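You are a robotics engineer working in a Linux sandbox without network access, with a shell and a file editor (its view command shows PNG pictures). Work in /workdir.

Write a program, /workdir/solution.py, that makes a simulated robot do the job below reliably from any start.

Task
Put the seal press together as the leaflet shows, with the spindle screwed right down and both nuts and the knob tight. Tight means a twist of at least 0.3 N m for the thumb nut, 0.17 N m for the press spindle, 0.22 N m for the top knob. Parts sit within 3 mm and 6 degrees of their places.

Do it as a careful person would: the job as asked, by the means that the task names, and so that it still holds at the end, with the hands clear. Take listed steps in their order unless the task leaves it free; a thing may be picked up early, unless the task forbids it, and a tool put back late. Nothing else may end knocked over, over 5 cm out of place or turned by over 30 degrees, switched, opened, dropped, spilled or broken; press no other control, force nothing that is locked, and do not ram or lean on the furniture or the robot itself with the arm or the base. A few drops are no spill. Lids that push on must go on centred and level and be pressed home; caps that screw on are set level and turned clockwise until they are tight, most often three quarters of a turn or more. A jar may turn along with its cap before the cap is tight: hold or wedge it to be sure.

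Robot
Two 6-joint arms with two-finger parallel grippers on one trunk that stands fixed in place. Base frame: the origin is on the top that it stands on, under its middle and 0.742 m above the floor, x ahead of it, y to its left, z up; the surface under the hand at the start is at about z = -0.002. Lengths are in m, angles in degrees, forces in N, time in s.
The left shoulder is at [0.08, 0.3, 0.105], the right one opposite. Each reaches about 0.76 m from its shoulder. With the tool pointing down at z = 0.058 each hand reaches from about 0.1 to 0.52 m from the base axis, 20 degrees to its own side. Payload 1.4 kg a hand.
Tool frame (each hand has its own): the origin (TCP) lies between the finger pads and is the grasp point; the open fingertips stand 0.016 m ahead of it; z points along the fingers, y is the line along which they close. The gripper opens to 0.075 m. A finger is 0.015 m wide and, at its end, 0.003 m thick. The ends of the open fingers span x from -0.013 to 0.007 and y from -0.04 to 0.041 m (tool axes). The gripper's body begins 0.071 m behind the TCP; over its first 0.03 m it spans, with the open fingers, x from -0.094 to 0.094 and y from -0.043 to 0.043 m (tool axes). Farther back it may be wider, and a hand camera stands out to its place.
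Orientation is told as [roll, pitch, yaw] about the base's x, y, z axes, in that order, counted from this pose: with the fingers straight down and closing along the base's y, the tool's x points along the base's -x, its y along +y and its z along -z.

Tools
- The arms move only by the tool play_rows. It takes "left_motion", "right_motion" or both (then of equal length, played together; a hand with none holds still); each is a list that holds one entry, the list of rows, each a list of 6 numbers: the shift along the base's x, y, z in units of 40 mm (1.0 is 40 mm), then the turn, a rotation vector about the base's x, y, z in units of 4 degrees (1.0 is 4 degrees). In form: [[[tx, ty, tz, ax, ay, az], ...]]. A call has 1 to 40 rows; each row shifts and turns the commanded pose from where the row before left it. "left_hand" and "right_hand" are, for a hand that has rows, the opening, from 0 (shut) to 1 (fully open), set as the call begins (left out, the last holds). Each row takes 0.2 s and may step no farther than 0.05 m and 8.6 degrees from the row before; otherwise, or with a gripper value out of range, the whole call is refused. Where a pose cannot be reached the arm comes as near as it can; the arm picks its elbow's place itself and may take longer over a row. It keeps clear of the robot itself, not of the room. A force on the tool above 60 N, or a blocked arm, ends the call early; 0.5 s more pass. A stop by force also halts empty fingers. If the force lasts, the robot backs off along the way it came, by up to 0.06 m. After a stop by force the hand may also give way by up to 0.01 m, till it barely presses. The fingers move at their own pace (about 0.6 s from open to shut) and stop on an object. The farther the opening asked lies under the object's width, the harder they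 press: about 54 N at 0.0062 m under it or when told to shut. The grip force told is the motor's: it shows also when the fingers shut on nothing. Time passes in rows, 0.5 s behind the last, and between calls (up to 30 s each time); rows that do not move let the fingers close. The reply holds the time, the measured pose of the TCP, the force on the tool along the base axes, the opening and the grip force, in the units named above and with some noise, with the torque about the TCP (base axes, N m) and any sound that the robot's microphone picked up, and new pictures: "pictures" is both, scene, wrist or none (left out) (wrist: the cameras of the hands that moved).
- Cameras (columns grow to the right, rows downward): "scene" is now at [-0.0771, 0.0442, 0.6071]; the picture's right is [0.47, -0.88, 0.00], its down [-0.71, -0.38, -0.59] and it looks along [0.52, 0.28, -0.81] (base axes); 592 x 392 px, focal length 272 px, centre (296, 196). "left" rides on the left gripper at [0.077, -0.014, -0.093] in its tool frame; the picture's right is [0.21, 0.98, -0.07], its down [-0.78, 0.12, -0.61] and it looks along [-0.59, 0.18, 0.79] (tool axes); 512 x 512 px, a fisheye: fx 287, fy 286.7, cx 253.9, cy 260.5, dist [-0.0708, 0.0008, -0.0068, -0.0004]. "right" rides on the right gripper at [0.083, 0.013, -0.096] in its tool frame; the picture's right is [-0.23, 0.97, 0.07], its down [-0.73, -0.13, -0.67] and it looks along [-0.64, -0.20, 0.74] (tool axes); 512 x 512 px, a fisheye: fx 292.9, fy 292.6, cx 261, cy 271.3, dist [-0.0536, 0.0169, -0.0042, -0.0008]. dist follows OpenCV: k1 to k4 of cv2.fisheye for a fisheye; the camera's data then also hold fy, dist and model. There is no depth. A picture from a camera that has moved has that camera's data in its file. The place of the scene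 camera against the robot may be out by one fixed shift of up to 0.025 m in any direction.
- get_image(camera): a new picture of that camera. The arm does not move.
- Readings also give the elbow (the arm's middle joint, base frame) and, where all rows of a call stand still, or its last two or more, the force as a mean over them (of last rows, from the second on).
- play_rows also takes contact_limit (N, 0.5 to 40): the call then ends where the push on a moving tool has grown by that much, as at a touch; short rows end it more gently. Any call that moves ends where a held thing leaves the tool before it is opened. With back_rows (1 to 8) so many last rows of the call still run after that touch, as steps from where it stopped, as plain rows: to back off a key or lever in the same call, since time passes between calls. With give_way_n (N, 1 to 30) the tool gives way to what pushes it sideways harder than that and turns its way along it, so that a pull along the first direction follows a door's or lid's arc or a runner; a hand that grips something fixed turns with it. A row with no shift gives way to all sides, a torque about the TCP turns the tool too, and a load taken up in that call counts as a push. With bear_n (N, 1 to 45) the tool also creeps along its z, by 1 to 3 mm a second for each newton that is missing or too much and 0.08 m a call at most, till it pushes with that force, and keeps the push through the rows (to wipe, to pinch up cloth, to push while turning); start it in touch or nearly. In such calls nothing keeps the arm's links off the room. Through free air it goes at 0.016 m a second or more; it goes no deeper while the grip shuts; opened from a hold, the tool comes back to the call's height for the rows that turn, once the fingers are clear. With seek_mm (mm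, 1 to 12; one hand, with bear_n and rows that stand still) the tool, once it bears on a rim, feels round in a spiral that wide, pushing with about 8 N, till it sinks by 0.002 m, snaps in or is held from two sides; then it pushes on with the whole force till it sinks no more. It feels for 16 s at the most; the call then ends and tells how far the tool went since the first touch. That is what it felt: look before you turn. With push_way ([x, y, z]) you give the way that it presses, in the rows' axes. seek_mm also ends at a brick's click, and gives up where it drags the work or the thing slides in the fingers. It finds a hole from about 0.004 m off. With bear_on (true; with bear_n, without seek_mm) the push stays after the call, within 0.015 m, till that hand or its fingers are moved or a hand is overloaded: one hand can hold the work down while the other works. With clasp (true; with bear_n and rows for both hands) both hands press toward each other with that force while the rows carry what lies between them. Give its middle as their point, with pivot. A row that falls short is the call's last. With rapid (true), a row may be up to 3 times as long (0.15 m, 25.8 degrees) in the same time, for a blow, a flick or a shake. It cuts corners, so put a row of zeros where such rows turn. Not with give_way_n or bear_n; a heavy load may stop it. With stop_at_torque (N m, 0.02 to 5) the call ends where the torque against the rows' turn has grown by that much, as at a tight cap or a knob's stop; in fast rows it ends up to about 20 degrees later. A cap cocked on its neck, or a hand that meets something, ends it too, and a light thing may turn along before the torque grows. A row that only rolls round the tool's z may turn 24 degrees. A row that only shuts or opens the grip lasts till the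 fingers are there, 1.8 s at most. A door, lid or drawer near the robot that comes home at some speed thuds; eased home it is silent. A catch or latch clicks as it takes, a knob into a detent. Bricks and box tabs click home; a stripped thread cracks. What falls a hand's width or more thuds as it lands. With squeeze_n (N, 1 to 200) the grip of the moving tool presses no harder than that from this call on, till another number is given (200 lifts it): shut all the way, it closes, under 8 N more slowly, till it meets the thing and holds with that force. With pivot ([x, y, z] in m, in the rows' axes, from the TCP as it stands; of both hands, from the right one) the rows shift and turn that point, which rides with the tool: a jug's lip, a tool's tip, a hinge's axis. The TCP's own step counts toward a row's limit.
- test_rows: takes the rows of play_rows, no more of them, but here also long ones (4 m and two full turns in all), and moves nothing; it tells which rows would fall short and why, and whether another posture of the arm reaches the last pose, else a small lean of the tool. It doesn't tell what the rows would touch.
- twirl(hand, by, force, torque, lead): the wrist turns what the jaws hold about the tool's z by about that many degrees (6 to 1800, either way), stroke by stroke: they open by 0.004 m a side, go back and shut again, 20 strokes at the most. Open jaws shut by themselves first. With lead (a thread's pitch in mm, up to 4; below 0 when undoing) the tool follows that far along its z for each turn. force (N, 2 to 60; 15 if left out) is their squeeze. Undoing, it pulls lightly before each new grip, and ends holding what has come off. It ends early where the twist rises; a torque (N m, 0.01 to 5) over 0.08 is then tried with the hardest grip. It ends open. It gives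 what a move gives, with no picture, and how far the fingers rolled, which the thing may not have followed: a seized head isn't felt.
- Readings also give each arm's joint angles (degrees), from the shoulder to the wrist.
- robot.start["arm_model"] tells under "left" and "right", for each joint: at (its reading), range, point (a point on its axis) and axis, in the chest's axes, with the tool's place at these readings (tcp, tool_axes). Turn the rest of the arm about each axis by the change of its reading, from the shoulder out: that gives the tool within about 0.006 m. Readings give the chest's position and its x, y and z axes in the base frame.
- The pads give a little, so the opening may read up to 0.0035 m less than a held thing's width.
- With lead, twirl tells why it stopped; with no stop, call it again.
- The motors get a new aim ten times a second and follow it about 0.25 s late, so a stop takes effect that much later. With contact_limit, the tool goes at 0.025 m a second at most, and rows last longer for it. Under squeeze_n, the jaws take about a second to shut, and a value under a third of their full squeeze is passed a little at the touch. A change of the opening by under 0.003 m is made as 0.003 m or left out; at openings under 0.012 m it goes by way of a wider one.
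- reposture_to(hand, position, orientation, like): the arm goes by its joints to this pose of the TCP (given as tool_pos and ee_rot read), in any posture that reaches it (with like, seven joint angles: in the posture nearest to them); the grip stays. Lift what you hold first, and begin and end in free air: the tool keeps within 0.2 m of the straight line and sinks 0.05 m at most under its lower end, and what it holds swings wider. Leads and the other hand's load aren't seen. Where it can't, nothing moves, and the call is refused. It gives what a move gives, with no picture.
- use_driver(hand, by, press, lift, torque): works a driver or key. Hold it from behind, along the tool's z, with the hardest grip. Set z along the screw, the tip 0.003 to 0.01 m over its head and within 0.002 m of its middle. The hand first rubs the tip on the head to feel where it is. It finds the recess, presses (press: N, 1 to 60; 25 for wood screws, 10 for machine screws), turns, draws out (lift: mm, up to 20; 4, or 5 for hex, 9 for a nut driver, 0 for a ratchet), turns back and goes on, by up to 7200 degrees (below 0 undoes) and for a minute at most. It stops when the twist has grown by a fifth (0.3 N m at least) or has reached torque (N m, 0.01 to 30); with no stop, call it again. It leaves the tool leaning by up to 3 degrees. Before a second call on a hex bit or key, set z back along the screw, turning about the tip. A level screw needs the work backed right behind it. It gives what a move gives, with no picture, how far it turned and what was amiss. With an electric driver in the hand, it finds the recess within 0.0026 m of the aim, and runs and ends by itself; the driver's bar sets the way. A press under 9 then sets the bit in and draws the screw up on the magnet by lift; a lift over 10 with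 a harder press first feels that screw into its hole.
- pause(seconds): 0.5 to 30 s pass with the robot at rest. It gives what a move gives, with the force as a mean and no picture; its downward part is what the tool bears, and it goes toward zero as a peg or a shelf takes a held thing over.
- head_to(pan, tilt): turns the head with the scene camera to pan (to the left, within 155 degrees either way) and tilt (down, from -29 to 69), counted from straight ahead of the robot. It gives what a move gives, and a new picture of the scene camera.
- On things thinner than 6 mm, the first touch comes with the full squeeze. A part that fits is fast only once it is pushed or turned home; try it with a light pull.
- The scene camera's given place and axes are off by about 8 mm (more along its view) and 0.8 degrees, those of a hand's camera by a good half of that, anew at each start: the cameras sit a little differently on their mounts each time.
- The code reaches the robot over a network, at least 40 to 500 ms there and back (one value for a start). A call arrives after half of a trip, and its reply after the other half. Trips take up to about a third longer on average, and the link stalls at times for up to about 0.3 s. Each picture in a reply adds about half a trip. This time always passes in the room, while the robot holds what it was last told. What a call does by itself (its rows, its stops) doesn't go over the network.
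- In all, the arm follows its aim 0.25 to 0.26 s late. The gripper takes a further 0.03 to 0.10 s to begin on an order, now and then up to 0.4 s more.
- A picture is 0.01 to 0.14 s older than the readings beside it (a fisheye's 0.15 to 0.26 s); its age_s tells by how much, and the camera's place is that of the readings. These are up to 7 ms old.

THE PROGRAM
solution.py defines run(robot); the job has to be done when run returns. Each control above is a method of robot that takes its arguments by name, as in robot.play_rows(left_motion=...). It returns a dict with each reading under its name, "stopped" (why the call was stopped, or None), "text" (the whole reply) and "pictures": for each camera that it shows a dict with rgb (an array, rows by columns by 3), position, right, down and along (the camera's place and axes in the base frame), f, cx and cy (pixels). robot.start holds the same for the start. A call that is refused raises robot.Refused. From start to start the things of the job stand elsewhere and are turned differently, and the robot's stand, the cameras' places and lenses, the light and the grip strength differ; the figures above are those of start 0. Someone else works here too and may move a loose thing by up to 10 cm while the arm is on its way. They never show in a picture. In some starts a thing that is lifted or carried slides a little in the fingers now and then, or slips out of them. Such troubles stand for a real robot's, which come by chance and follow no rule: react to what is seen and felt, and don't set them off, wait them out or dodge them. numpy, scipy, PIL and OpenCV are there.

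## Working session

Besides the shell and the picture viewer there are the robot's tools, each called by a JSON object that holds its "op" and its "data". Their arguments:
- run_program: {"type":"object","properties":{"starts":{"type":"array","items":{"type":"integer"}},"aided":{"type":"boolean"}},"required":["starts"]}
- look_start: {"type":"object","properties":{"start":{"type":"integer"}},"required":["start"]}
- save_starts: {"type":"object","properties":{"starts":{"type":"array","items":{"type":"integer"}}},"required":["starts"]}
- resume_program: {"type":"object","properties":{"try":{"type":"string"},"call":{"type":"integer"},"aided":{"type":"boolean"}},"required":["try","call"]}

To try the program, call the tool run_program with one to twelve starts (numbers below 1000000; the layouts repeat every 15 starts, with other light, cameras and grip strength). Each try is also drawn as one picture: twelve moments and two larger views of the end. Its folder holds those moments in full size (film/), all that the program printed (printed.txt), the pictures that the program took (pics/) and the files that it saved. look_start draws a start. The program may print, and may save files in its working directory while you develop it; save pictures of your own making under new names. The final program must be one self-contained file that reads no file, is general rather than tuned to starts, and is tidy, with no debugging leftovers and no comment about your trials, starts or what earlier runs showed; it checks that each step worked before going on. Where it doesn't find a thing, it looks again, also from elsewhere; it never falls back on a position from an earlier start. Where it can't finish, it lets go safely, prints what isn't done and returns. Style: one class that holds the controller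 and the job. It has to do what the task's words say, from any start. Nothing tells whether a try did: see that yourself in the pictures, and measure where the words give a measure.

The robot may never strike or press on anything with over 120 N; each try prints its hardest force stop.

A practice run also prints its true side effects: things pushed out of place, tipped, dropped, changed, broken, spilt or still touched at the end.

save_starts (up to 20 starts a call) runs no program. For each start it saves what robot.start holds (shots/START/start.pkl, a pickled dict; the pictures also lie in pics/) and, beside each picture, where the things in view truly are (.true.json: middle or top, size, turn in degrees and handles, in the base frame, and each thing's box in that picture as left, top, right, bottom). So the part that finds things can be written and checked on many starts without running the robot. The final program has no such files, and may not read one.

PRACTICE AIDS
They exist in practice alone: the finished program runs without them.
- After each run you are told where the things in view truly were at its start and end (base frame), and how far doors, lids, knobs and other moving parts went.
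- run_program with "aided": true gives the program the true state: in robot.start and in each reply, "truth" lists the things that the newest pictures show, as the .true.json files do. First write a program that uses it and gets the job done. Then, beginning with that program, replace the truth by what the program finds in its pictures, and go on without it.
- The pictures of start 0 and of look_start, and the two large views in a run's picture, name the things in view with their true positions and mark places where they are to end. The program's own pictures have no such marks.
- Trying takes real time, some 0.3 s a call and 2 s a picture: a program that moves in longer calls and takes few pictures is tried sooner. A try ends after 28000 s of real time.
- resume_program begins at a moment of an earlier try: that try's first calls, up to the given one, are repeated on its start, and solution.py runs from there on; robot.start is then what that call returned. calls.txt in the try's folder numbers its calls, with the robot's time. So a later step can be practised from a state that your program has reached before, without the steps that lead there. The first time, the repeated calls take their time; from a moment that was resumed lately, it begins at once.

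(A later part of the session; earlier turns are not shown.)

```bash
cd /workdir && cat src/70_job.py | sed -n 1,420p
```

```text
    # ------------------------------------------------------------ choosing a grasp

    def grasp(self, kind, spins, tilts):
        """Poses of the tool on a part, in the part's axes. They come from its top, from its side or from its foot."""
        end = np.sign(np.cos(tilts)) * (np.abs(np.cos(tilts)) > np.cos(STEEPEST))
        height = PARTS[kind].grip * self.mm + 0.002 * np.abs(np.sin(2 * tilts)) * end
        height -= (0.012 if kind == "die" else 0.003) * (end < 0)
        return shift(z=height) @ turn(Z, spins) @ turn(Y, -tilts) @ DOWN @ shift(z=-0.005 - 0.003 * np.abs(end))

    def grasps(self, kind, place):
        """The grasps from above and with level jaws on a part at that place, and their tilts against its axis."""
        up = place[2, :3]
        spins = heading(up) + np.arange(24) * 15 * DEG if kind in ROUND else (0, np.pi)
        spins, tilts = np.array(list(product(spins, np.arange(-24, 24) * 7.5 * DEG))).T
        grasps = self.grasp(kind, spins, tilts)
        if kind in HEIGHTS and abs(up[1]) > 0.7:
            on_side = shift(z=HEIGHTS[kind] / 2 * self.mm) @ turn(X, -np.sign(up[1]) * np.pi / 2)
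            grasps, tilts = on_side @ shift(z=0.005 - MIDDLES[kind]) @ grasps, np.full(len(tilts), np.pi / 2)
        level = np.abs(grasps[:, :3, 1] @ up) < (0.2 if kind in ROUND else 0.72)
        good = level & (grasps[:, :3, 2] @ up < -np.cos(STEEPEST))
        return grasps[good], tilts[good]

    def span(self, thing, grasp):
        """How far apart the fingers are in that grasp."""
        on_side = thing.kind in HEIGHTS and abs(grasp[2, 1]) > 0.7
        return (HEIGHTS[thing.kind] if on_side else PARTS[thing.kind].width) * self.mm

    def rate(self, arm, tools, lifts, width, *spared):
        """A cost for each pose at which to grip or let go, coming from that far off. It grows near the joints' ends,
        near other things, and near poses that have led to trouble."""
        low, high = self.posture(arm, tools), self.posture(arm, pose(position=lifts) @ tools)
        slack = np.minimum(joint_room(low), joint_room(high))
        cost = np.where(slack > 0, np.abs(low[:, 5]) + np.maximum(4 - slack / DEG, 0) / 2, np.inf)
        snags = sum(norm(gap(snag, tools) / np.repeat([0.04, 20 * DEG], 3)) < 1 for snag in self.snags)
        cost += np.where(snags < 2, 4 * snags, np.inf)
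        good = np.flatnonzero(np.isfinite(cost))
        if len(good):
            *obstacles, table = self.obstacles(arm, *spared)
            room = room_between(*self.body(arm, [*low[good], *high[good]], width), obstacles).reshape(2, -1).min(0)
            cost[good] += np.interp(room, (0, 0.003, 0.012), (9, 3, 0), left=np.inf)
            points, radii = self.body(arm, low[good], width)
            margins = np.minimum(radii - 0.0025, 0.004)  # only the fingertips may come right down to the table
            cost[good] += np.where(room_between(points, radii + margins, [table]) > 0, 0, np.inf)
        return cost

    def lifts(self, kind, places, grasps):
        """The way by which the hand comes and goes: along the fingers, but straight up from the spindle's block."""
        standing = (places[..., 2, 2:3] > 0.7) & (kind == "spindle")
        return np.where(standing, 0.04 * Z, 0.035 * unit(0.5 * Z - (places @ grasps)[..., :3, 2]))

    def rate_grasps(self, arm, thing, places, grasps):
        width = PARTS[thing.kind].width * self.mm + 0.014
        return self.rate(arm, places @ grasps, self.lifts(thing.kind, places, grasps), width, thing)

    def seats(self, kind, x):
        """The poses, in the base's axes, in which a part may go home."""
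        centre, spins = [x * self.mm, 0], np.arange(0, 360, 15 if kind in ROUND else 90 if kind in HOSTS else 180) * DEG
        for host in self.things:
            if host.fitted and host.kind == HOSTS.get(kind):
                place = inverse(self.place(self.base)) @ self.place(host)
                centre, spins = carry(place, Z * 0.04)[:2], spins + wrap(heading(place[:, 0]), np.pi / 2)
        return shift(*centre, PARTS[kind].seat * self.mm) @ turn(Z, spins)

    def nearest_seat(self, thing, x):
        seats = self.seats(thing.kind, x)
        return seats[norm(gap(self.spot(thing), seats)[:, 3:]).argmin()]

    def rate_seats(self, thing, seats, grasp):
        arm, part, tools = self.worker, PARTS[thing.kind], self.place(self.base) @ seats @ grasp
        lift = Z * ((part.gates[0] - part.seat) * self.mm + 0.01)
        cost = self.rate(arm, tools, lift, part.width * self.mm + 0.01, thing)
        if thing.kind in CAPS:  # the hand has to be able to turn on from there
            return np.max([np.roll(cost, step) for step in range(9)], 0)
        if thing.kind == "fly arm" and self.the("knob").rest is not None:  # its balls shouldn't bar the way to the knob
            balls = carry(seats, np.outer(ENDS["fly arm"], X) * self.mm) - self.spot(self.the("knob"))[:3, 3]
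            cost += 100 * np.maximum(0.1 - norm(balls[..., :2]).min(1), 0)
        return cost + 12 * norm((seats @ grasp @ arm.lens)[:, :2, 3])

    def choose_grasp(self, thing, place, x):
        """The best grasp by which the working arm can take a part at that place and also fit it, if there is one."""
        grasps, tilts = self.grasps(thing.kind, place)
        cost = self.rate_grasps(self.worker, thing, place, grasps)
        cost += np.where(np.abs(tilts) < 70 * DEG, np.abs(tilts) / (8 * DEG), np.inf)
        seats, best, least = self.seats(thing.kind, x), None, np.inf
        while cost.min(initial=np.inf) < least:
            index = cost.argmin()
            total = cost[index] + self.rate_seats(thing, seats, grasps[index]).min()
            if total < least:
                best, least = grasps[index], total
            cost[tilts == tilts[index]] = np.inf
        return best

    # ------------------------------------------------------------ taking a part

    def reach_for(self, arm, thing, grasp):
        """Brings the open fingers round a part, by sight."""
        opening, lift = PARTS[thing.kind].width * self.mm + 0.014, self.lifts(thing.kind, self.place(thing), grasp)
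        self.travel(arm, self.nearest_posture(arm, shift(*lift) @ self.place(thing) @ grasp), opening)
        for share in (0.9, 0.6, 0.6):
            self.settle(arm, shift(*share * lift) @ self.place(thing) @ grasp, -unit(lift))
            self.expect(thing, self.place(thing), (2, 2, 1, 0.3, 0.3, 1))
            if self.sight(thing, self.look(arm), 0.55 * CLEAR[thing.kind]) is False:
                raise RuntimeError(f"the {thing.kind} is not where it was")
            if share < 0.9 and norm(np.cross(unit(lift), (self.tool(arm) - self.place(thing) @ grasp)[:3, 3])) < 0.003:
                break
        self.close_in(arm, self.place(thing) @ grasp)
        if (self.tool(arm) - self.place(thing) @ grasp)[2, 3] > 0.005:
            raise RuntimeError(f"the fingers met something at the {thing.kind}")

    def seize(self, arm, thing, grasp):
        """Shuts the fingers on a part, which squares it and centres it between them."""
        self.reach_for(arm, thing, grasp)
        self.grip(arm, 0, PARTS[thing.kind].squeeze)
        hold, planned, pivot = inverse(self.tool(arm)) @ self.place(thing), inverse(grasp), carry(grasp, 0.008 * Z)
        rotation = (turn(Y, -gap(grasp, inverse(hold))[4]) @ planned)[:3, :3]
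        arm.held, hold = thing, pose(rotation, carry(hold, pivot) * [1, 0, 1] - rotation @ pivot)
        self.expect(thing, self.tool(arm) @ hold, np.zeros(6))
        self.check_grip(arm)

    def take(self, arm, thing, grasp):
        self.seize(arm, thing, grasp)
        self.move_by(arm, self.lifts(thing.kind, self.place(thing), grasp))
        self.sight_load(arm, self.look(arm))

    def holds(self, arm, thing):
        return abs(arm.width + 0.0012 - self.span(thing, inverse(self.place(thing)) @ self.tool(arm))) < 0.004

    def check_grip(self, arm):
        if not self.holds(arm, arm.held):
            raise RuntimeError(f"the {arm.held.kind} is not in the fingers")

    def likeness(self, thing, place, spread, picture):
        """Expects a thing at that place, and tells how much of its outline shows there."""
        self.expect(thing, place, spread)
        return fit.score if (fit := self.trace(thing, picture)) else 0

    def sight_load(self, arm, picture):
        """Finds how the part sits in the fingers, also if it has slid or was taken end for end."""
        self.check_grip(arm)
        thing, place = arm.held, self.place(arm.held)
        steady = (0.7, 0.7, 0.7, 0.5, 0.5 if thing.kind in ROUND else 1.5, 0.5)
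        jolted, slid = (2, 1, 2, 1, 3, 1), (8, 1, 8, 1, 9, 1)
        if thing.kind == "spindle":
            turned = self.end_for_end(thing)
            if 0 < self.likeness(thing, place, jolted, picture) < self.likeness(thing, turned, jolted, picture) - 0.03:
                raise RuntimeError("the spindle is held end for end")
        for spread, least in ((steady, 0.55), (jolted, 0.86), (slid, 0.86 if thing.kind in CAPS else 0.64),
                              (steady, 0.55 * CLEAR[thing.kind])):
            self.expect(thing, place, spread)
            if self.sight(thing, picture, least) is not False:
                return
        raise RuntimeError(f"the {thing.kind} sits badly in the fingers")

    def let_go(self, arm, fitted, lift=0.04):
        thing, place = arm.held, self.place(arm.held)
        self.grip(arm, arm.width + 0.012)
        arm.held, thing.fitted = None, fitted
        self.expect(thing, place, (1.5, 1.5, 1.5, 1, 1, 1))
        self.move_by(arm, lift * Z)

    # ------------------------------------------------------------ getting a part to where it can be taken

    def rim(self, thing):
        return np.vstack([part.points[::8] for part in SHAPES[thing.kind]]) * self.size

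    def room_for(self, arm, thing, places):
        """How far a part at each of these places would be from everything else on the table."""
        return room_between(carry(np.array(places), self.rim(thing)), 0, self.obstacles(arm, thing)[:-1])

    def free_places(self, arm, thing, face):
        """Places near the base where an arm might lay a part down on that face, the handiest first."""
        spins, *spots = np.array(list(product(np.arange(0, 360, 30) * DEG, *[np.arange(-0.3, 0.31, 0.025)] * 2))).T
        places = self.resting(thing.kind, face, self.middle(self.base) + np.c_[(*spots, 0 * spins)], spins)
        working, own = (norm(places[:, :2, 3] - side.foot[:2]) for side in (self.worker, arm))
        in_reach = (np.abs(working - 0.33) < 0.14) & (own < 0.52) & (places[:, 0, 3] > 0.08)
        good = in_reach & (np.abs(np.hypot(*spots) - 0.22) < 0.1)
        room = self.room_for(arm, thing, places[good])
        cost = np.abs(working - 0.33)[good] + 0.3 * norm(places[good, :3, 3] - self.middle(thing)) - 10 * room
        return places[good][np.argsort(np.where(room > 0.012, cost, np.inf))[:min(np.count_nonzero(room > 0.012), 200)]]

    @staticmethod
    def release(places, grasp):
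        """Where to let go of a part for it to rest at these places: a little askew, if the hand leans too far."""
        tools = places @ grasp
        lean = np.arctan2(tools[..., 2, 0], -tools[..., 2, 2])
        askew = np.clip(np.clip(lean, -45 * DEG, 36 * DEG) - lean, -14 * DEG, 14 * DEG)
        return shift(z=0.003) @ tools @ turn(Y, askew) @ inverse(grasp)

    def places_for(self, arm, thing, places, grasp):
        """Those of the places at which that grasp can let go from above, the best first."""
        places = places @ turn(Z, -heading(grasp[:, 2]) * (thing.kind in ROUND))
        places = places[(self.release(places, grasp) @ grasp)[:, 2, 2] < -np.cos(STEEPEST)]
        cost = self.rate_grasps(arm, thing, self.release(places, grasp), grasp) + np.arange(len(places)) / 50
        return places[np.argsort(cost)[:np.isfinite(cost).sum()]]

    def put_down(self, arm, place):
        thing = arm.held
        spot = inverse(self.place(self.base)) @ self.release(place, self.hold(arm))
        self.travel(arm, self.nearest_posture(arm, self.hand_for(arm, shift(z=0.025) @ spot)))
        self.hover(arm, shift(z=0.006) @ spot, 0.005, 0)
        self.sink(arm, spot[2, 3] - 0.011)
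        self.let_go(arm, False)
        self.expect(thing, place, (4, 4, 1, 1, 1, 4))

    def staging(self, thing, x):
        """An arm, a grasp and a place on the table that bring a part nearer to being taken for fitting, or None."""
        def fits(goal):
            return self.choose_grasp(thing, goal, x) is not None

        def stands_up(goal):
            holds, leans = self.grasps(thing.kind, goal)
            return self.rate_grasps(self.worker, thing, goal, holds[np.abs(leans) < 55 * DEG]).min() < 2
        place = self.place(thing)
        grasps, tilts = self.grasps(thing.kind, place)
        quarters = 1 - round(place[2, 2])
        aims = [(0, fits), (90, stands_up), (90, lambda goal: True)][:1 + quarters]
        if thing.kind == "spindle":
            aims = [(90, fits)]
        elif quarters and thing.kind not in ROUND:
            aims = [(FACES[thing.kind][quarters], lambda goal: self.turning(thing, goal))]
        for (face, serves), arm in product(aims, (self.worker, self.other(self.worker))):
            cost = self.rate_grasps(arm, thing, place, grasps)
            cost += np.arccos(-0.999 * (place @ grasps)[:, 2, 2]) / (15 * DEG)
            cost[np.abs(np.abs(tilts) - face * DEG) > 55 * DEG] = np.inf
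            places = self.free_places(arm, thing, face)
            for index in np.argsort(cost)[:min(np.isfinite(cost).sum(), 8)]:
                goals = self.places_for(arm, thing, places, grasps[index])
                for goal in filter(serves, goals[::len(goals) // 40 + 1] if face else goals[:6]):
                    return arm, grasps[index], goal
        return None

    def turning(self, thing, place):
        """How the working arm can get a long part from its side or its back onto its foot, if there is room for it:
        poses of the tool for a light grip, in which the part swivels, and then for a firm one."""
        arm, kind, options = self.worker, thing.kind, []
        if kind in ROUND or place[2, 2] > 0.5 or is_leaning(kind, place):
            return None
        if place[2, 2] > -0.5:  # tilted over its lower edge
            edge = shift(y=-np.sign(place[2, 1]) * PARTS[kind].width / 2 * self.mm)
            tilts = -np.sign(place[2, 1]) * np.linspace(0, np.arccos(place[2, 2]) - 37 * DEG, 6)
            places = place @ edge @ turn(X, tilts) @ inverse(edge)
            options = [(places[:1] @ grasp, places @ grasp, places) for grasp in self.grasps(kind, place)[0]]
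        else:  # raised by one end, swung through and laid down end over end
            middle, arc = carry(place, Z * MIDDLES[kind] * self.size), np.linspace(0, np.pi / 2, 7)
            rest = self.table_height + MIDDLES[kind] * self.size + 0.003 - middle[2]
            along = np.r_[60, 60, 78 - 138 * np.sin(arc)] * self.mm
            up = np.r_[0, rest + 160 * self.mm * np.cos([0, *arc])]
            slopes = turn(Y, np.minimum(np.pi / 2 - arc, 55 * DEG))
            for end, spin, lean in product((0, np.pi), (0, np.pi), np.arange(-22, 78, 11)):
                frame = shift(*middle) @ turn(Z, heading(place[:, 0]) + end)
                leans = np.clip(np.r_[lean, lean, [lean - 55] * 7], -30 - 250 * up, 30 + 250 * up) * DEG
                tools = frame @ shift(along, 0, up) @ turn(Y, leans) @ turn(Z, spin) @ DOWN @ shift(z=-0.006)
                places = frame @ shift(along, 0, up)[2:] @ slopes @ shift(0.06, 0, -MIDDLES[kind])
                options.append((tools[:2], tools[2:], places))
        light, firm, places = map(np.array, zip(*options))
        tools = np.concatenate([light, firm, firm[:, -1:] @ shift(z=-0.035)], 1)
        grasps = inverse(place) @ tools[:, 0]
        cost = self.rate(arm, np.vstack(tools), 0.005 * Z, self.span(thing, grasps[0]) + 0.004, thing)
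        cost = cost.reshape(len(tools), -1).max(1) + self.rate_grasps(arm, thing, place, grasps) + 3 * tools[:, 0, 2, 2]
        for index in np.argsort(cost)[:np.isfinite(cost).sum()]:
            if self.room_for(arm, thing, places[index]).min() > 0:
                return light[index], firm[index]
        return None

    def turn_over(self, thing, legs):
        arm = self.worker
        self.reach_for(arm, thing, inverse(self.place(thing)) @ legs[0][0])
        aside = shift(*(self.tool(arm) - legs[0][0])[:2, 3])
        for squeeze, tools in zip((14, 40), legs):
            self.grip(arm, 0, squeeze)
            postures = [self.nearest_posture(arm, tool) for tool in aside @ tools]
            self.glide(arm, spread_rows([arm.aim, *postures], 0.3), rows=3)
        self.grip(arm, arm.width + 0.008)
        self.move_by(arm, -0.035 * self.tool(arm)[:3, 2])
        self.lose(thing, self.place(thing))

    def slides(self, arm, thing, moves):
        """Those of the moves (a shift and a swing) for which there is room on the table, each with its number and its
        course. Those come first that leave the part easiest to take, and not where it has lain before."""
        place, centre, shares, options = self.place(thing), shift(*self.middle(thing)), np.linspace(0, 1, 6), []
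        grasps = self.grasps(thing.kind, place)[0]
        grasps = grasps[::5] if len(grasps) > 100 else grasps
        for index, (way, swing) in enumerate(moves):
            course = pose(position=np.outer(shares, way)) @ centre @ turn(Z, shares * swing) @ inverse(centre)
            places = course @ place
            room = self.room_for(arm, thing, places)
            if room.min() > min(room[0], 0.003) - 0.003:
                ease = min(self.rate_grasps(arm, thing, places[-1], grasps).min(), 10)
                reaches = norm((places[-1] @ grasps @ inverse(HAND))[:, :2, 3] - arm.foot[:2])
                strain = 60 * max(reaches.min() - 0.38, 0.3 - reaches.mean(), 0)
                tried = sum(norm(spot - self.middle(thing) - way) < 0.025 for spot in thing.trail)
                options.append((ease + strain + 2 * tried + 20 * norm(way) + 0.9 * abs(swing), index, course))
        return [option[1:] for option in sorted(options)]

    def compass(self):
        return (self.place(self.base) @ turn(Z, np.arange(12) * 30 * DEG))[:, :3, 0]

    def drag(self, thing):
        """Draws a long part by one of its ends to a better place, and tells whether that could be done."""
        if thing.kind in ROUND:
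            return False
        arm, place = self.arm_for(self.middle(thing)), self.place(thing)
        grasps, opening = self.grasps(thing.kind, place)[0], PARTS[thing.kind].width * self.mm + 0.02
        tools = shift(z=0.003) @ np.vstack([place @ shift(end * self.mm) @ grasps for end in ENDS[thing.kind]])
        moves = [(length * way, swing) for way, length, swing in product(self.compass(), (0.04, 0.1), (0, -0.6, 0.6))]
        for index, course in self.slides(arm, thing, [(0 * X, 0), *moves]):
            if index == 0:
                break
            cost = sum(self.rate(arm, motion @ tools, 0.04 * Z, opening, thing) for motion in course[[0, 3, 5]])
            if np.isfinite(cost).any():
                first, *onward = course @ tools[(cost + 8 * tools[:, 2, 2]).argmin()]
                self.travel(arm, self.posture(arm, shift(z=0.04) @ first), opening)
                self.close_in(arm, first)
                self.grip(arm, 0, 30)
                for tool in onward:
                    self.close_in(arm, tool)
                self.grip(arm, opening)
                self.move_by(arm, 0.04 * Z)
                self.expect(thing, course[-1] @ place, (6, 6, 1, 1, 1, 6))
                return True
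        return False

    def shoves(self, arm, thing):
        """Points at which to push a part and how far, the best first."""
        place = self.place(thing)
        level = turn(Z, heading(place[:, 0]))[:3]
        if thing.kind in ROUND:
            pushes = [(0, length * way) for way, length in product(self.compass(), (0.04, 0.1))]
        else:
            pushes = [(end, length * level[:, axis]) for end, axis in ((-1, 1), (1, 1), (0, 1), (0, 0))
                      for length in (-0.06, -0.04, 0.04, 0.06)]
        moves = [(push / (1 + abs(end)), end * push @ level[:, 1] / 0.09) for end, push in pushes]
        for index, _ in self.slides(arm, thing, moves):
            end, push = pushes[index]
            point = self.middle(thing) + 0.045 * end * place[:3, 0]
            yield point + ((carry(place, self.rim(thing)) - point) @ unit(push)).min() * unit(push), push

    def shove(self, thing):
        """Pushes a part to a better place, with the fingers as a fork, and tells whether that could be done."""
        heights = (0.009, 0.02) if self.middle(thing)[2] > 0.019 else (0.009,)
        veers, tilts, rolls, backs, heights = np.array(list(product(
            np.array([-120, -60, -25, 0, 25, 60, 120]) * DEG, np.array([8, 22, 35, 45, 55]) * DEG,
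            np.arange(4) * np.pi / 2, (0.012, 0.02, 0.03, 0.045), heights))).T
        for arm in sorted(self.arms, key=lambda arm: arm is not self.arm_for(self.middle(thing))):
            for point, push in self.shoves(arm, thing):
                tips, leans = point - backs[:, None] * unit(push), heading(point - arm.foot) + veers
                tools = (shift(*tips[:, :2].T, self.table_height + heights) @ turn(Z, leans) @ turn(Y, -tilts)
                         @ turn(Z, heading(push) + rolls - leans) @ DOWN @ shift(z=-0.014))
                pushes = push + backs[:, None] * unit(push)
                cost = self.rate(arm, tools, 0.045 * Z, FORK)
                cost += 3 * tilts + 2 * np.abs(np.sin(rolls)) + 100 * heights + 30 * backs
                for share in (0.35, 0.7, 1):
                    if (good := np.isfinite(cost)).any():
                        onward = shift(*share * pushes[good].T) @ tools[good]
                        cost[good] += self.rate(arm, onward, 0.045 * Z * (share == 1), FORK, thing)
                if np.isfinite(cost).any():
                    tool, push = tools[cost.argmin()], pushes[cost.argmin()]
                    self.travel(arm, self.posture(arm, shift(z=0.045) @ tool), FORK)
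                    self.close_in(arm, tool)
                    self.close_in(arm, shift(*push) @ tool)
                    self.move_by(arm, 0.045 * Z)
                    return True
        return False

    def is_overhung(self, thing, reach=0.1):
        """Whether this is the knob, and it lies under where the fly arm goes."""
        return thing.kind == "knob" and thing.rest is not None and norm(self.spot(thing)[:2, 3]) < reach

    def uncover(self, thing):
        """Takes the fly arm off again if it overhangs a part, and tells whether it did."""
        fly_arm = self.the("fly arm")
        if not (fly_arm.fitted and self.is_overhung(thing, 0.16)):
            return False
        self.done.discard(("fly arm", 0))
        self.seize_again(fly_arm, 0)
        self.move_by(self.worker, 0.015 * Z)
        self.recover()
        return True

    def make_ready(self, thing, x):
        """Gets a part to lie so that the working hand can take it and fit it, and gives the grasp for that."""
        for _ in range(8):
            self.locate(thing)
            thing.trail.append(self.middle(thing))
            grasp = self.choose_grasp(thing, self.place(thing), x)
            if grasp is not None and not self.is_overhung(thing):
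                return grasp
            if legs := self.turning(thing, self.place(thing)):
                self.turn_over(thing, legs)
            elif move := self.staging(thing, x):
                arm, grasp, goal = move
                self.train(arm)
                self.sight_all(self.view(arm, self.middle(thing), 0.09))
                self.take(arm, thing, grasp)
                self.put_down(arm, goal)
                thing.upended = False
            elif not (self.drag(thing) or self.shove(thing) or self.uncover(thing)):
                break
        raise RuntimeError(f"the {thing.kind} can't be taken")

    def prepare(self, thing, x):
        """Does all that needs a free hand before a part is taken, and gives the grasp."""
        if thing.kind == "fly arm" and self.is_overhung(self.the("knob")):
            self.make_ready(self.the("knob"), 0)
        grasp = self.make_ready(thing, x)
        if thing.kind == "fly arm":
            self.find_square()
        elif thing.kind == "knob" and len(thing.trail) > 1:  # the fly arm lies loose while the hand works near it
            self.fit(self.the("fly arm"), 0)
            grasp = self.make_ready(thing, x)
        return grasp

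    # ------------------------------------------------------------ fitting a part

    def hold(self, arm):
        """The pose of the tool in the axes of what it holds."""
        return inverse(self.place(arm.held)) @ self.tool(arm)

    def hand_for(self, arm, spot):
```

```bash
cd /workdir && cat src/70_job.py | sed -n 420,900p
```

```text
    def hand_for(self, arm, spot):
        """The pose of the tool that puts what it holds at a pose given in the base's axes."""
        return self.place(self.base) @ spot @ self.hold(arm)

    def spot(self, thing):
        return inverse(self.place(self.base)) @ self.place(thing)

    def inspect(self, arm):
        picture = self.look(arm)
        self.sight_load(arm, picture)
        self.sight_all(picture, 0.22)

    def hover(self, arm, spot, tolerance, looks):
        """Brings the held part to a pose given in the base's axes."""
        for attempt in range(looks + 2):
            self.settle(arm, self.hand_for(arm, spot))
            if attempt < looks:
                self.inspect(arm)
            miss = gap(spot, self.spot(arm.held))
            if norm(miss[:2]) + (0 if arm.held.kind in ROUND else 0.03 * abs(miss[5])) < tolerance * (1 + attempt / 4):
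                break
        arm.friction = self.reply[arm.hand + "_force"][2]

    def push(self, arm):
        """How hard the hand presses down, beyond what it read in free air."""
        return self.reply[arm.hand + "_force"][2] - arm.friction

    def lower(self, arm, height, stride=0.08):
        """Aims the held part straight at a height over the base's foot, and tells how far it stays above that."""
        aim = self.tool(arm, arm.aim)
        lead = aim[2, 3] - self.tool(arm)[2, 3]
        self.follow(arm, self.line(arm, shift(z=height - self.spot(arm.held)[2, 3] - lead) @ aim, stride))
        self.check_grip(arm)
        return self.spot(arm.held)[2, 3] - height

    def sink(self, arm, goal, step=0.002):
        """Lowers the held part step by step to a height, and tells whether nothing held it up."""
        start = self.spot(arm.held)[2, 3]
        heights = np.linspace(start, goal, max(int((start - goal) / step), 0) + 2)[1:]
        return all(self.lower(arm, height, 25 * step) < 0.003 and self.push(arm) < 6 for height in heights)

    def stir(self, arm, twist):
        """Moves the held part round in a small circle and to and fro about its axis."""
        phase = np.linspace(0, 2 * np.pi, 10)[1:]
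        size = np.r_[np.ones(8), 0] * 0.8 * MM
        centre, circle = shift(*self.middle(arm.held)), shift(size * np.cos(phase), size * np.sin(phase))
        moves = circle @ centre @ turn(Z, twist * np.sin(phase)) @ inverse(centre)
        self.follow(arm, self.posture(arm, moves @ self.tool(arm, arm.aim)))

    def pass_gate(self, arm, seat, gate):
        """Gets the held part past a rim at that height, by light taps round where the cameras show it.
        Gives the seat as it was felt."""
        for attempt, offset in enumerate(SEARCH):
            self.hover(arm, shift(*offset, gate + 0.004 - seat[2, 3]) @ seat, 0.7 * MM, (2, 1, 0, 0)[attempt % 4])
            self.sink(arm, gate - 0.005)
            if self.spot(arm.held)[2, 3] > gate - 0.003:
                self.stir(arm, 8 * DEG if arm.held.kind == "fly arm" else DEG)
                self.sink(arm, gate - 0.005)
            if self.spot(arm.held)[2, 3] < gate - 0.003:
                return shift(*offset) @ seat
            self.lower(arm, gate + 0.004)
            arm.aim = arm.joints
        raise RuntimeError(f"the {arm.held.kind} does not go on")

    def push_home(self, arm, seat):
        """Lowers the held part as far as it goes. Where it binds, it is stirred and centred anew in turn."""
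        for attempt in range(7):
            if self.sink(arm, seat[2, 3] + 0.003, 0.005):
                self.sink(arm, seat[2, 3] - 0.005)
            height = (self.spot(arm.held) - seat)[2, 3]
            if height < 0.002 + attempt * 0.4 * MM:
                return
            if attempt % 2:
                self.hover(arm, shift(z=height + 0.002) @ seat, 0.7 * MM, 1)
            else:
                self.stir(arm, DEG)

    def bring(self, thing, x, grasp):
        """Carries the held part over its seat, and gives that seat."""
        arm, part, seats = self.worker, PARTS[thing.kind], self.seats(thing.kind, x)
        as_held, as_planned = (self.rate_seats(thing, seats, hold) for hold in (self.hold(arm), grasp))
        seat = seats[np.minimum(as_held, as_planned + 10).argmin()]
        above = shift(z=(part.gates[0] - part.seat) * self.mm + 0.012) @ seat
        self.travel(arm, self.nearest_posture(arm, self.hand_for(arm, above)))
        self.inspect(arm)
        return seat

    def set_on(self, thing, seat):
        """Threads the held part on from where it is, and lets go of it."""
        arm = self.worker
        gates = [gate * self.mm for gate in PARTS[thing.kind].gates if gate * self.mm < self.spot(thing)[2, 3] + 0.003]
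        if thing.kind in CAPS:
            self.start_thread(arm, seat, PARTS[thing.kind].gates[0] * self.mm)
        else:
            for gate in gates:
                seat = self.pass_gate(arm, seat, gate)
            self.push_home(arm, shift(z=SPINDLE_THREAD * self.mm * (thing.kind == "spindle")) @ seat)
        self.let_go(arm, True, 0.03)

    def seize_again(self, thing, x):
        """Takes hold of a part that is on the press."""
        grasp = self.choose_grasp(thing, self.place(thing), x)
        if grasp is None:
            raise RuntimeError(f"there is no room to take hold of the {thing.kind}")
        self.seize(self.worker, thing, grasp)
        self.inspect(self.worker)

    # ------------------------------------------------------------ screwing

    def arc(self, arm, thing, tool, angles):
        """Postures that turn a pose of the tool about a part's axis, and follow its thread."""
        centre = shift(*self.place(thing)[:3, 3])
        lead = shift(z=angles * PARTS[thing.kind].pitch * MM / (2 * np.pi))
        return self.posture(arm, lead @ centre @ turn(Z, angles) @ inverse(centre) @ tool)

    def sweep(self, arm, thing, tool, margin=1):
        """The angles, falling, through which that pose of the tool can be turned about a part, with so many mm and
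        degrees to spare."""
        angles = np.arange(48, -49, -1) * 5 * DEG
        postures, opening = self.arc(arm, thing, tool, angles), PARTS[thing.kind].width * self.mm + 0.012
        room = room_between(*self.body(arm, postures, opening), self.obstacles(arm, thing))
        jumps = norm(np.gradient(postures, axis=0)) > 15 * DEG
        bad = (joint_room(postures) < margin * DEG) | (room < margin * MM) | jumps
        run = np.cumsum(bad)
        return angles[(run == run[48]) & ~bad & ~bad[48]]

    def stroke(self, arm, thing, tool, angles, stride=1.7, **options):
        path = spread_rows([arm.aim, *self.arc(arm, thing, tool, angles)], stride)
        return self.follow(arm, path, rapid=True, **options)

    def is_fast(self, arm):
        """Pulls lightly on the held part, which comes up if it is loose."""
        rest = self.spot(arm.held)[2, 3]
        for lift in np.arange(1, 11, 1.5) * MM:
            if self.lower(arm, rest + lift) < -0.005 or self.push(arm) < -12:
                self.lower(arm, rest)
                return True
        return False

    def start_thread(self, arm, seat, gate):
        """Sets the held part on its thread and turns it till a light pull shows that it has caught."""
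        thing = arm.held
        for offset in SEARCH[:5]:
            self.hover(arm, shift(*offset, gate + 0.004 - seat[2, 3]) @ seat, 0.7 * MM, 2)
            self.sink(arm, seat[2, 3])
            tool = self.tool(arm, arm.aim)
            sweeps = self.sweep(arm, thing, tool), self.sweep(arm, thing, tool, -2)[:-3]
            angles = max((np.r_[0, sweep[sweep < 0]] for sweep in sweeps), key=len)
            self.stroke(arm, thing, tool, angles, 1, stop_at_torque=0.25)
            if self.is_fast(arm):
                return
            self.stroke(arm, thing, shift(z=0.012) @ tool, angles[::-1])
            arm.aim = arm.joints
        thing.upended = thing.fallen  # it looks much the same upside down
        raise RuntimeError(f"the {thing.kind} does not catch its thread")

    def screw_down(self, thing, x):
        """Turns a part that sits on its thread, stroke by stroke, till it is tight."""
        arm, part, seat = self.worker, PARTS[thing.kind], self.place(self.base) @ self.seats(thing.kind, x)[0]
        self.expect(thing, shift(z=0.014) @ seat, np.zeros(6))
        upright = shift(*seat[:3, 3]) @ turn(Z, heading(seat[:3, 3] - arm.foot))
        spins, tilts = np.array(list(product((0, -70, 70), (0, 6, 12, 18, 24, 30)))).T * DEG
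        tools = upright @ self.grasp(thing.kind, spins, tilts)
        options = [(tool, self.sweep(arm, thing, tool), tilt) for tool, tilt in zip(tools, tilts)]
        tool, angles, _ = max(options, key=lambda option: len(option[1]) - option[2] / (2 * DEG))
        if len(angles) < 4:
            raise RuntimeError(f"there is no room to turn the {thing.kind}")
        opening, now, drags, tight = part.width * self.mm + 0.012, 0, [0.05], False
        self.travel(arm, self.nearest_posture(arm, tool @ shift(z=-0.04)), opening)
        self.settle(arm, tool @ shift(z=-0.025), tool[:3, 2])
        self.close_in(arm, tool)
        for _ in range(int(9 * 2 * np.pi / np.ptp(angles))):
            self.stroke(arm, thing, tool, angles[angles >= now][::-1])
            arm.aim = arm.joints
            self.grip(arm, 0, 25)
            if not self.holds(arm, thing):
                self.lose(thing, seat @ shift(y=0.03))
                raise RuntimeError(f"the {thing.kind} is not on its thread")
            start = heading(self.tool(arm)[:, 1])
            free = self.stroke(arm, thing, shift(z=-MM) @ tool, angles, stop_at_torque=0.2)
            drags += [self.twist(arm)] * free
            self.grip(arm, opening)
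            now = angles[0] - max(wrap(start - heading(self.tool(arm)[:, 1]) - 3) + 3, 0)
            if not free:
                now, tight = self.tighten(thing, tool, now, angles, np.median(drags) + part.twist)
            if tight:
                return self.move_by(arm, -0.035 * self.tool(arm)[:3, 2])
        raise RuntimeError(f"the {thing.kind} does not get tight")

    def twist(self, arm):
        return self.reply[arm.hand + "_ft_torque"][2]

    def tighten(self, thing, tool, now, angles, needed):
        """Turns on in small steps with the hardest grip, till the twist is well over what is needed or the pads slip.
        Tells the angle reached and whether the part is tight."""
        arm, start, twists = self.worker, min(angles[0], angles.mean() + 25 * DEG), []
        self.stroke(arm, thing, tool, np.linspace(now, start, 12))
        arm.aim = arm.joints
        self.grip(arm, 0)
        for now in angles[angles < start][:14]:
            self.follow(arm, self.arc(arm, thing, tool, np.array([now])))
            twists.append(self.twist(arm) - needed)
            if np.count_nonzero(np.array(twists) > 0.25) > 1 or twists[-1] > 0.4:
                break
        self.grip(arm, arm.width + 0.013)
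        return now, max(twists) > 0.08

    def find_square(self):
        """Learns how the square of the spindle has come to stand."""
        spindle, vote = self.the("spindle"), 0
        for roll in (-60, -20, 20, 60):
            picture = self.view(self.worker, self.middle(spindle), 0.05, roll * DEG, 15 * DEG)
            self.sight_all(picture)
            vote += square_vote(picture, rescaled(inverse(self.camera(picture)) @ self.place(spindle), 1 / self.size))
        self.expect(spindle, self.place(spindle) @ turn(Z, np.angle(vote) / 4), (0.3, 0.3, 0.5, 0.2, 0.2, 0))

    # ------------------------------------------------------------ the job

    def lose(self, thing, place):
        """A part may have fallen from that place: it is to be looked for down there."""
        thing.fitted, thing.found, thing.upended, thing.fallen = False, False, False, True
        middle = carry(place, [Z * MIDDLES[thing.kind]])
        self.expect(thing, self.resting(thing.kind, FACES[thing.kind][0], middle, heading(place[:, 0]))[0], np.zeros(6))

    def suppose(self, thing, seat, height):
        self.expect(thing, self.place(self.base) @ shift(z=height) @ seat, (1, 1, 2, 1, 1, 1.5))

    def view_seat(self, thing, roll):
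        picture = self.view(self.worker, self.middle(thing), 0.05, roll, 15 * DEG)
        self.sight(self.base, picture)
        return picture

    def sight_on_seat(self, thing, seat, picture):
        """Looks for a part's outline and paint at every height over its seat, and tells whether it is there."""
        part, paint, likeness = PARTS[thing.kind], SHAPES[thing.kind][0].paint, {}
        maps = paint_maps(picture, self.unexplained(picture)[1], 120)
        probes = {paint: top_points(SHAPES[thing.kind], 0.2, 48)[paint]}
        for height in np.arange(0, part.gates[0] - part.seat + 3, 4) * self.mm:
            self.suppose(thing, seat, height)
            fit = self.trace(thing, picture)
            if fit and fit.score > 0.55 and paint_shares(picture, maps, probes, fit.frame[None]) > 0.2:
                likeness[height] = fit.score + 0.05 * (height == 0)
        self.suppose(thing, seat, max(likeness, key=likeness.get, default=0))
        return bool(likeness and self.sight(thing, picture))

    def height_on_seat(self, thing, x):
        """How far above its seat the cameras show a part to sit, or None if it isn't on there."""
        if thing.rest is None:
            self.lose(thing, self.place(self.base) @ self.seats(thing.kind, x)[0])
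        seat, heights = self.nearest_seat(thing, x), []
        *aside, height = (self.spot(thing) - seat)[:3, 3]
        if norm(aside) > 0.02:
            return None
        thing.fitted = thing.found = True
        for roll in (0, 60, -60):
            self.suppose(thing, seat, max(height, 0, *heights))
            if self.sight_on_seat(thing, seat, self.view_seat(thing, roll * DEG)):
                heights.append((self.spot(thing) - seat)[2, 3])
                if heights[-1] < HOME_WITHIN:
                    return heights[-1]
        if not heights:
            return self.lose(thing, self.place(self.base) @ seat @ shift(y=0.03))
        self.suppose(thing, seat, np.median(heights))
        return np.median(heights)

    def check_die(self, die):
        """Takes hold of the die again unless it lies flat in its ring, with its engraving upward."""
        contrasts = []
        self.expect(die, self.place(die), (1, 1, 2, 6, 6, 1))
        for roll in (0, 60, -60):
            picture = self.view_seat(die, roll * DEG)
            self.sight(die, picture)
            contrasts.append(engraving(picture, self.view_of(die, picture)(self.mean)))
        plain, askew = np.mean(contrasts) < 0.012, norm(self.spot(die)[:2, 2]) > (3.5 + len(die.trail) / 2) * DEG
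        if plain or askew:
            self.seize_again(die, 0)
            self.expect(die, self.end_for_end(die) if plain else self.place(die), np.zeros(6))
            raise RuntimeError("the die lies " + ("upside down" if plain else "askew"))

    def lay_aside(self, arm):
        """Lifts the held part clear of the press and lays it on the table, if there is a place for it."""
        thing, spot, grasp = arm.held, self.spot(arm.held), self.hold(arm)
        lift = max(0.12 * self.size * (norm(spot[:2, 3]) < 0.08) - carry(spot, self.rim(thing))[:, 2].min(), 0.02)
        self.close_in(arm, shift(z=lift) @ self.tool(arm))
        for face in (*FACES[thing.kind], 180):
            for place in self.places_for(arm, thing, self.free_places(arm, thing, face), grasp):
                return self.put_down(arm, place)

    def recover(self):
        """Frees the hands after any trouble: lays down what they hold, and lifts them."""
        for arm in self.arms:
            thing, arm.aim = arm.held, arm.joints
            if thing and arm.width > 0.008:
                with suppress(RuntimeError):
                    self.lay_aside(arm)
            if arm.held:
                place, arm.held = self.place(thing), None
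                self.lose(thing, place)
            if thing and not thing.found or self.clearance(arm, [arm.joints], self.obstacles(arm))[0] < 0.015:
                with suppress(RuntimeError):
                    self.grip(arm, arm.width + 0.012)
                    self.close_in(arm, shift(z=0.04) @ self.tool(arm))

    def step(self, kind, x):
        """Fits the nearest loose part of that kind, x mm from the middle of the base."""
        def distance(thing):
            return 1 if thing.rest is None else norm(self.middle(thing) - self.middle(self.base))
        self.snags = []
        self.fit(min((thing for thing in self.kit if thing.kind == kind and not thing.fitted), key=distance), x)

    def fit(self, thing, x):
        """Gets a part home. Each round begins with a look at its seat, and does what is still missing."""
        threaded = loose = PARTS[thing.kind].pitch > 0
        for _ in range(20):
            try:
                height = self.height_on_seat(thing, x)
                if height is None:
                    grasp, loose = self.prepare(thing, x), threaded
                    self.take(self.worker, thing, grasp)
                    self.set_on(thing, self.bring(thing, x, grasp))
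                elif height < HOME_WITHIN and not loose:
                    if thing.kind == "die":
                        self.check_die(thing)
                    return self.done.add((thing.kind, x))
                elif threaded:
                    self.screw_down(thing, x)
                    loose = False
                else:
                    self.seize_again(thing, x)
                    self.set_on(thing, self.nearest_seat(thing, x))
            except (RuntimeError, ValueError) as trouble:
                print(f"Trouble: {trouble}.")
                self.snags += [self.tool(arm) for arm in self.arms if not (arm.held or thing.fitted)]
                self.recover()
        raise RuntimeError(f"the {thing.kind} could not be fitted")

    def open_steps(self):
        return [step for step in STEPS if step not in self.done]

    def work(self):
        try:
            self.survey()
            while self.open_steps():
                self.step(*self.open_steps()[0])
            print("The seal press is put together.")
        except Exception as trouble:
            print(f"Stopped: {trouble}. Not done:", ", ".join(kind for kind, _ in self.open_steps()))
            with suppress(Exception):
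                self.recover()
        for arm in self.arms:
            with suppress(Exception):
                self.park(arm)


def run(robot):
    SealPress(robot).work()
```

```bash
cd /workdir && cat src/60_find.py
```

```text
    # ------------------------------------------------------------ finding things

    def unexplained(self, picture):
        """The mask of what is neither the robot nor a thing already found, and the mask of the table in that."""
        mask, eye, backdrop = picture["free"].copy(), self.camera(picture), self.leaflet_and_wall()
        blot(mask, picture, self.furniture, inverse(eye), 2)
        table = blot(mask, picture, self.solids(thing for thing in self.kit if thing.found), inverse(eye), 1).copy()
        rows, columns = np.nonzero(table)
        ways = sight_lines(picture, np.c_[columns, rows]) @ eye[:3, :3].T
        points = eye[:3, 3] - ways * eye[2, 3] / np.minimum(ways[:, 2:], -1e-3)
        table[rows, columns] = self.within(points, 0.85) & (room_between(points[:, None], 0, backdrop[1:]) > 0)
        return mask, blot(table, picture, backdrop[:1], inverse(eye), 2)

    def within(self, points, reach):
        return (np.min([norm(points[:, :2] - arm.foot[:2]) for arm in self.arms], 0) < reach) & (points[:, 0] > -0.12)

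    def resting(self, kind, face, points, spins, slope=0):
        """Poses of a thing that lies on that face with its middle over these points."""
        rest = rescaled(tipped(kind, face, slope), self.size)
        height = self.table_height - min(part.corners[:, 2].min() for part in moved(SHAPES[kind], rest, self.size))
        height += 5.5 * self.mm * (kind == "spindle" and face == 0)
        if kind != "base":
            spots = carry(inverse(self.place(self.base)), points)
            on_base = (np.abs(spots[:, :2]) < np.array([110, 45]) * self.mm).all(1)
            height = height + 14.7 * self.mm * on_base
        return shift(points[:, 0], points[:, 1], height) @ turn(Z, spins) @ rest

    def guesses(self, kind, face, slope, picture, maps, points):
        """The few places among these points where the colours look most like that thing, each with its probes."""
        if not len(points):
            return
        lean, on_side = tipped(kind, face, slope), bool(face % 180 or slope)
        core, probes = ({paint: carry(inverse(lean), tops)
                         for paint, tops in top_points(moved(SHAPES[kind], lean), *extent).items()}
                        for extent in ((0.04 if kind == "base" else 0.021, 10), (0.2, 48)))

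        def score(marks, spots, spin):
            frames = inverse(self.camera(picture)) @ self.resting(kind, face, spots, spin, slope)
            return paint_shares(picture, maps, marks, rescaled(frames, 1 / self.size)).prod(0) ** (1 / len(marks))
        likely = points[np.argsort(-score(core, points, 0))[:1000]]
        spins = [0] if kind in ROUND and not on_side else np.arange(0, 180 * (1 + on_side), 7.5) * DEG
        scores = np.array([score(probes, likely, spin) for spin in spins])
        for _ in range(4):
            spin, index = np.unravel_index(scores.argmax(), scores.shape)
            for flip in (0, np.pi)[:(scores[spin, index] > 0.3) * (1 + on_side)]:
                yield self.resting(kind, face, likely[[index]], spins[spin] + flip, slope)[0], probes
            scores[:, norm(likely - likely[index]) < 0.025] = 0

    def judge(self, kind, picture, maps, free, place, probes):
        """How strongly the picture shows such a thing near that place (0 if it doesn't), with the place and the fit."""
        self.stand_in.kind = kind
        askew = 6 if is_leaning(kind, place) else 1.5
        self.expect(self.stand_in, place, (5, 5, 1.5 + askew, askew, askew, 12 if kind in ROUND else 6))
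        view, own = self.view_of(self.stand_in, picture), np.zeros(len(self.mean), bool)
        own[self.stand_in.slot] = own[self.size_slot] = True
        fit = self.match(picture, SHAPES[kind], lambda state: view(np.where(own, state, self.mean)), free)
        if fit is None or fit.shown < 0.6 or fit.length.sum() < 20:
            return 0, place, fit
        fit.colours = paint_shares(picture, maps, probes, fit.frame[None])[1:, 0]
        spare = fit.score - CLEAR[kind] - (abs(place[2, 2]) < 0.9 and kind != "spindle") * 9 / fit.length.sum()
        merit = (spare + 0.25) * fit.shown * fit.length.sum() * norm(fit.frame[:3, 3]) * np.sqrt(fit.colours.mean())
        return merit * (spare > 0 and fit.colours.min() > 0.22), place, fit

    def discover(self, picture, things):
        """Looks for these things in a picture: anywhere, or round where they last were."""
        (free, table), eye = self.unexplained(picture), self.camera(picture)
        if table.sum() < 2000:
            return
        maps = paint_maps(picture, table, 0.08 * picture["f"] / eye[2, 3])
        grid = np.array(list(product(np.arange(-0.1, 0.85, 0.004), np.arange(-0.9, 0.9, 0.004), [0.01])))
        near = norm(grid - eye[:3, 3]) < max(2.2 * eye[2, 3] - 0.12, 0.33)
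        grid = grid[near & self.within(grid, 0.75 if self.base.found else 0.47)]
        hints = cv2.dilate(np.max([maps[paint] for paint in PAINTS if paint != "polish"], 0) * table, np.ones((5, 5)))
        pixels = project(picture, carry(inverse(eye), grid)).round().astype(int)
        columns, rows = pixels.clip(0, np.subtract(free.shape[::-1], 1)).T
        hints = hints[rows, columns]
        points = grid[np.argsort(-hints)[:min(np.count_nonzero(hints > 0.25), 20000)]]
        for thing in things:
            merit, place, fit = 0, None, None
            faces = FACES[thing.kind] if thing.fallen or thing.kind in ROUND else (0,)
            for slope, face in product((0, 30) if thing.fallen and thing.kind in HEIGHTS else (0,), faces):
                mask, spots = table, points if thing.rest is None else points[norm(points - self.middle(thing)) < 0.15]
                if (thing.kind, face) == ("spindle", 0):  # it stands only in its block
                    blocks = [self.middle(block) for block in self.things if block.kind == "block"]
                    mask, spots = picture["free"], np.array(blocks)
                elif slope:  # it leans on the press
                    mask, spots = picture["free"], grid[norm(grid - self.middle(self.base)) < 0.16]
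                shown = {paint: np.where(free if paint == "hole" else mask, maps[paint], 0.25) for paint in maps}
                for guess in self.guesses(thing.kind, face or 180 * thing.upended, slope, picture, shown, spots):
                    trial = self.judge(thing.kind, picture, shown, free | mask, *guess)
                    if trial[0] > merit:
                        merit, place, fit = trial
            if merit:
                self.welcome(thing, place, picture, fit)
                table &= blot(free, picture, self.solids([thing]), inverse(self.camera(picture)), 1)

    def welcome(self, thing, place, picture, fit):
        """Takes a thing as found, and gives up smaller ones that were only a piece of it."""
        for askew in [0] if thing is self.base else [1.5, 12][int(is_leaning(thing.kind, place)):1 + thing.fallen]:
            if not thing.found:
                self.expect(thing, place, (60, 60, askew, askew, askew, 20))
                thing.found = self.take_in(thing, picture, fit)
        for other in self.things:
            if (KIT.index(other.kind) > KIT.index(thing.kind) and not other.fitted
                    and room_between(self.middle(other)[None, None], 0, self.solids([thing]))[0] < 0.003):
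                other.found, other.rest = False, None

    def review(self, picture):
        self.sight_all(picture, 0.3 if picture["arm"] else 2)
        if not all(thing.found for thing in self.kit):
            self.discover(picture, [thing for thing in self.kit if not thing.found])

    # ------------------------------------------------------------ viewpoints

    def overview(self, pan):
        for arm in self.arms:
            self.park(arm)
        self.call("head_to", pan=pan, tilt=53)
        return self.develop(self.reply["pictures"]["scene"])

    def view(self, arm, point, height, roll=0, tilt=0):
        """A picture of a point from about that height above it, with the hand turned about so."""
        bearing = heading(point - arm.foot)
        rolls, tilts, backs, ups = np.array(list(product(np.arange(-100, 101, 25) * DEG, np.arange(0, 46, 15) * DEG,
                                                         (-0.1, -0.04, 0, 0.05, 0.1, 0.2), (0, 0.04)))).T
        frames = shift(*point) @ shift(z=height + ups) @ turn(Z, bearing) @ shift(-backs)
        tools = frames @ turn(Y, -tilts) @ turn(Z, rolls) @ DOWN
        postures = self.posture(arm, tools)
        sights = unit(carry(inverse(tools), [point])[:, 0] - arm.lens[:3, 3])
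        cost = (np.abs(rolls - roll) + np.abs(tilts - tilt) + 4 * np.abs(backs) + 5 * ups
                + 8 * np.maximum(norm(sights - unit(np.array([-0.3, 0, 1]))) - 0.2, 0))
        cost[joint_room(postures) < 2 * DEG] = np.inf
        order = np.argsort(cost)[:min(100, np.isfinite(cost).sum())]
        margin = 0.02 if arm.lessons > 2 else 0.035
        if len(order):
            order = order[self.clearance(arm, postures[order], self.obstacles(arm), FULL_OPENING) > margin]
        if not len(order):
            raise RuntimeError("there is no place to look from")
        self.travel(arm, postures[order[0]], None if arm.held else FULL_OPENING)
        return self.look(arm)

    def arm_for(self, point):
        """The working arm, unless the point is much nearer to the other and far from it."""
        return min(self.arms, key=lambda arm: max(norm((point - arm.foot)[:2]), 0.64 * (arm is not self.worker)))

    def train(self, arm):
        """Learns an arm's errors from five good views of the base."""
        for roll, tilt in zip((0, -75, -50, 25, 75, 25, -25, 50, -50, 0), (0, 0, 30, 30, 0, 0, 15, 15, 0, 30)):
            if arm.lessons < 5:
                picture = self.view(arm, self.middle(self.base), 0.16, roll * DEG, tilt * DEG)
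                self.sight_fingers(picture)
                if self.sight(self.base, picture):
                    self.sight_parts(picture)
                    arm.lessons += 1
        if arm.lessons < 3:
            raise RuntimeError(f"the {arm.hand} hand's camera does not show the base")

    def lookouts(self, hint):
        """Pictures from more and more places, beginning round a point."""
        spots = [carry(shift(*arm.foot[:2]) @ turn(Z, bearing * DEG), X * radius)
                 for arm, radius, bearing in product(self.arms, (0.2, 0.52), (-45, 0, 45))]
        for count, point in enumerate([hint, *sorted(spots, key=lambda spot: norm(spot - hint))]):
            if count % 4 == 1:
                yield self.overview((0, 20, -20)[count // 4])
            with suppress(RuntimeError):
                yield self.view(self.arm_for(point), point, 0.16, (0, 50, -50)[count % 3] * DEG)

    def survey(self):
        """Finds the base, the leaflet and the loose things, and gets to know the arm that is nearer to the base."""
        for pan in (0, 25, -25, 0):
            picture = self.overview(pan)
            self.discover(picture, [self.base])
            if self.base.found:
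                break
            self.base.rest = None
        else:
            raise RuntimeError("the base of the press is not to be seen")
        self.place_leaflet(picture)
        self.discover(picture, self.kit[1:])
        self.worker = min(self.arms, key=lambda arm: norm(arm.foot - self.middle(self.base)))
        self.train(self.worker)
        self.place_leaflet(picture)
        pictures = self.lookouts(self.tool(self.worker, self.worker.parking)[:3, 3] * [1, 1, 0])
        while len(self.things) < len(self.kit) and (picture := next(pictures, None)):
            self.review(picture)

    def place_leaflet(self, picture):
        """Finds the leaflet, and takes the room behind it as walled off."""
        base = self.place(self.base)
        facing = turn(Z, np.pi * (base[:2, 1] @ (base - self.camera(picture))[:2, 3] < 0))
        front, width = find_leaflet(picture, inverse(self.camera(picture)) @ base @ facing)
        corners = [(x, y, z) for x in (-500, 500) for y, z in ((0, 0), (0, 15), (360, 632), (460, 0))]
        wall = box("wall", 4000, 2000, -100, 1500, 0, 1000 + (front[1, 3] + 0.45 * width) / MM, 500)
        self.backdrop = moved([solid("paper", corners, 40)], facing @ front, width) + moved([wall], facing)

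    def revisit(self, thing, roll):
        """Looks from close by where a part ought to lie, and tells whether it lies just as it was last seen."""
        place, known, thing.found = self.place(thing), thing.found, False
        arm = self.arm_for(self.middle(thing))
        self.train(arm)
        picture = self.view(arm, self.middle(thing), 0.09, roll)
        self.review(picture)
        if not thing.found and thing.rest is not None:
            thing.found = bool(self.sight(thing, picture, CLEAR[thing.kind]))
        if thing.kind == "die" and thing.found and place[:, 2] @ self.place(thing)[:, 2] < -0.5:
            self.expect(thing, self.end_for_end(thing), (2, 2, 1, 1, 1, 1))  # its outline doesn't tell top from foot
        return known and thing.found and (norm((self.place(thing) - place)[:3, 2:].T) < (0.4, 0.04)).all()

    def locate(self, thing):
        """Finds a loose part, and looks at it till two pictures in a row agree on how it lies."""
        pictures = self.lookouts(self.middle(self.base if thing.rest is None else thing) * [1, 1, 0])
        for attempt in range(24):
            if thing.found or attempt == 0 and thing.rest is not None:
                with suppress(RuntimeError):
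                    if self.revisit(thing, (0, 50, -50)[attempt % 3] * DEG):
                        return
            if not thing.found and (picture := next(pictures, None)):
                for other in self.kit:
                    if attempt and (other is thing or (thing.kind, other.kind) == ("spindle", "block")):
                        other.found, other.rest = False, None
                self.review(picture)
        raise RuntimeError(f"the {thing.kind} is not to be found")
```

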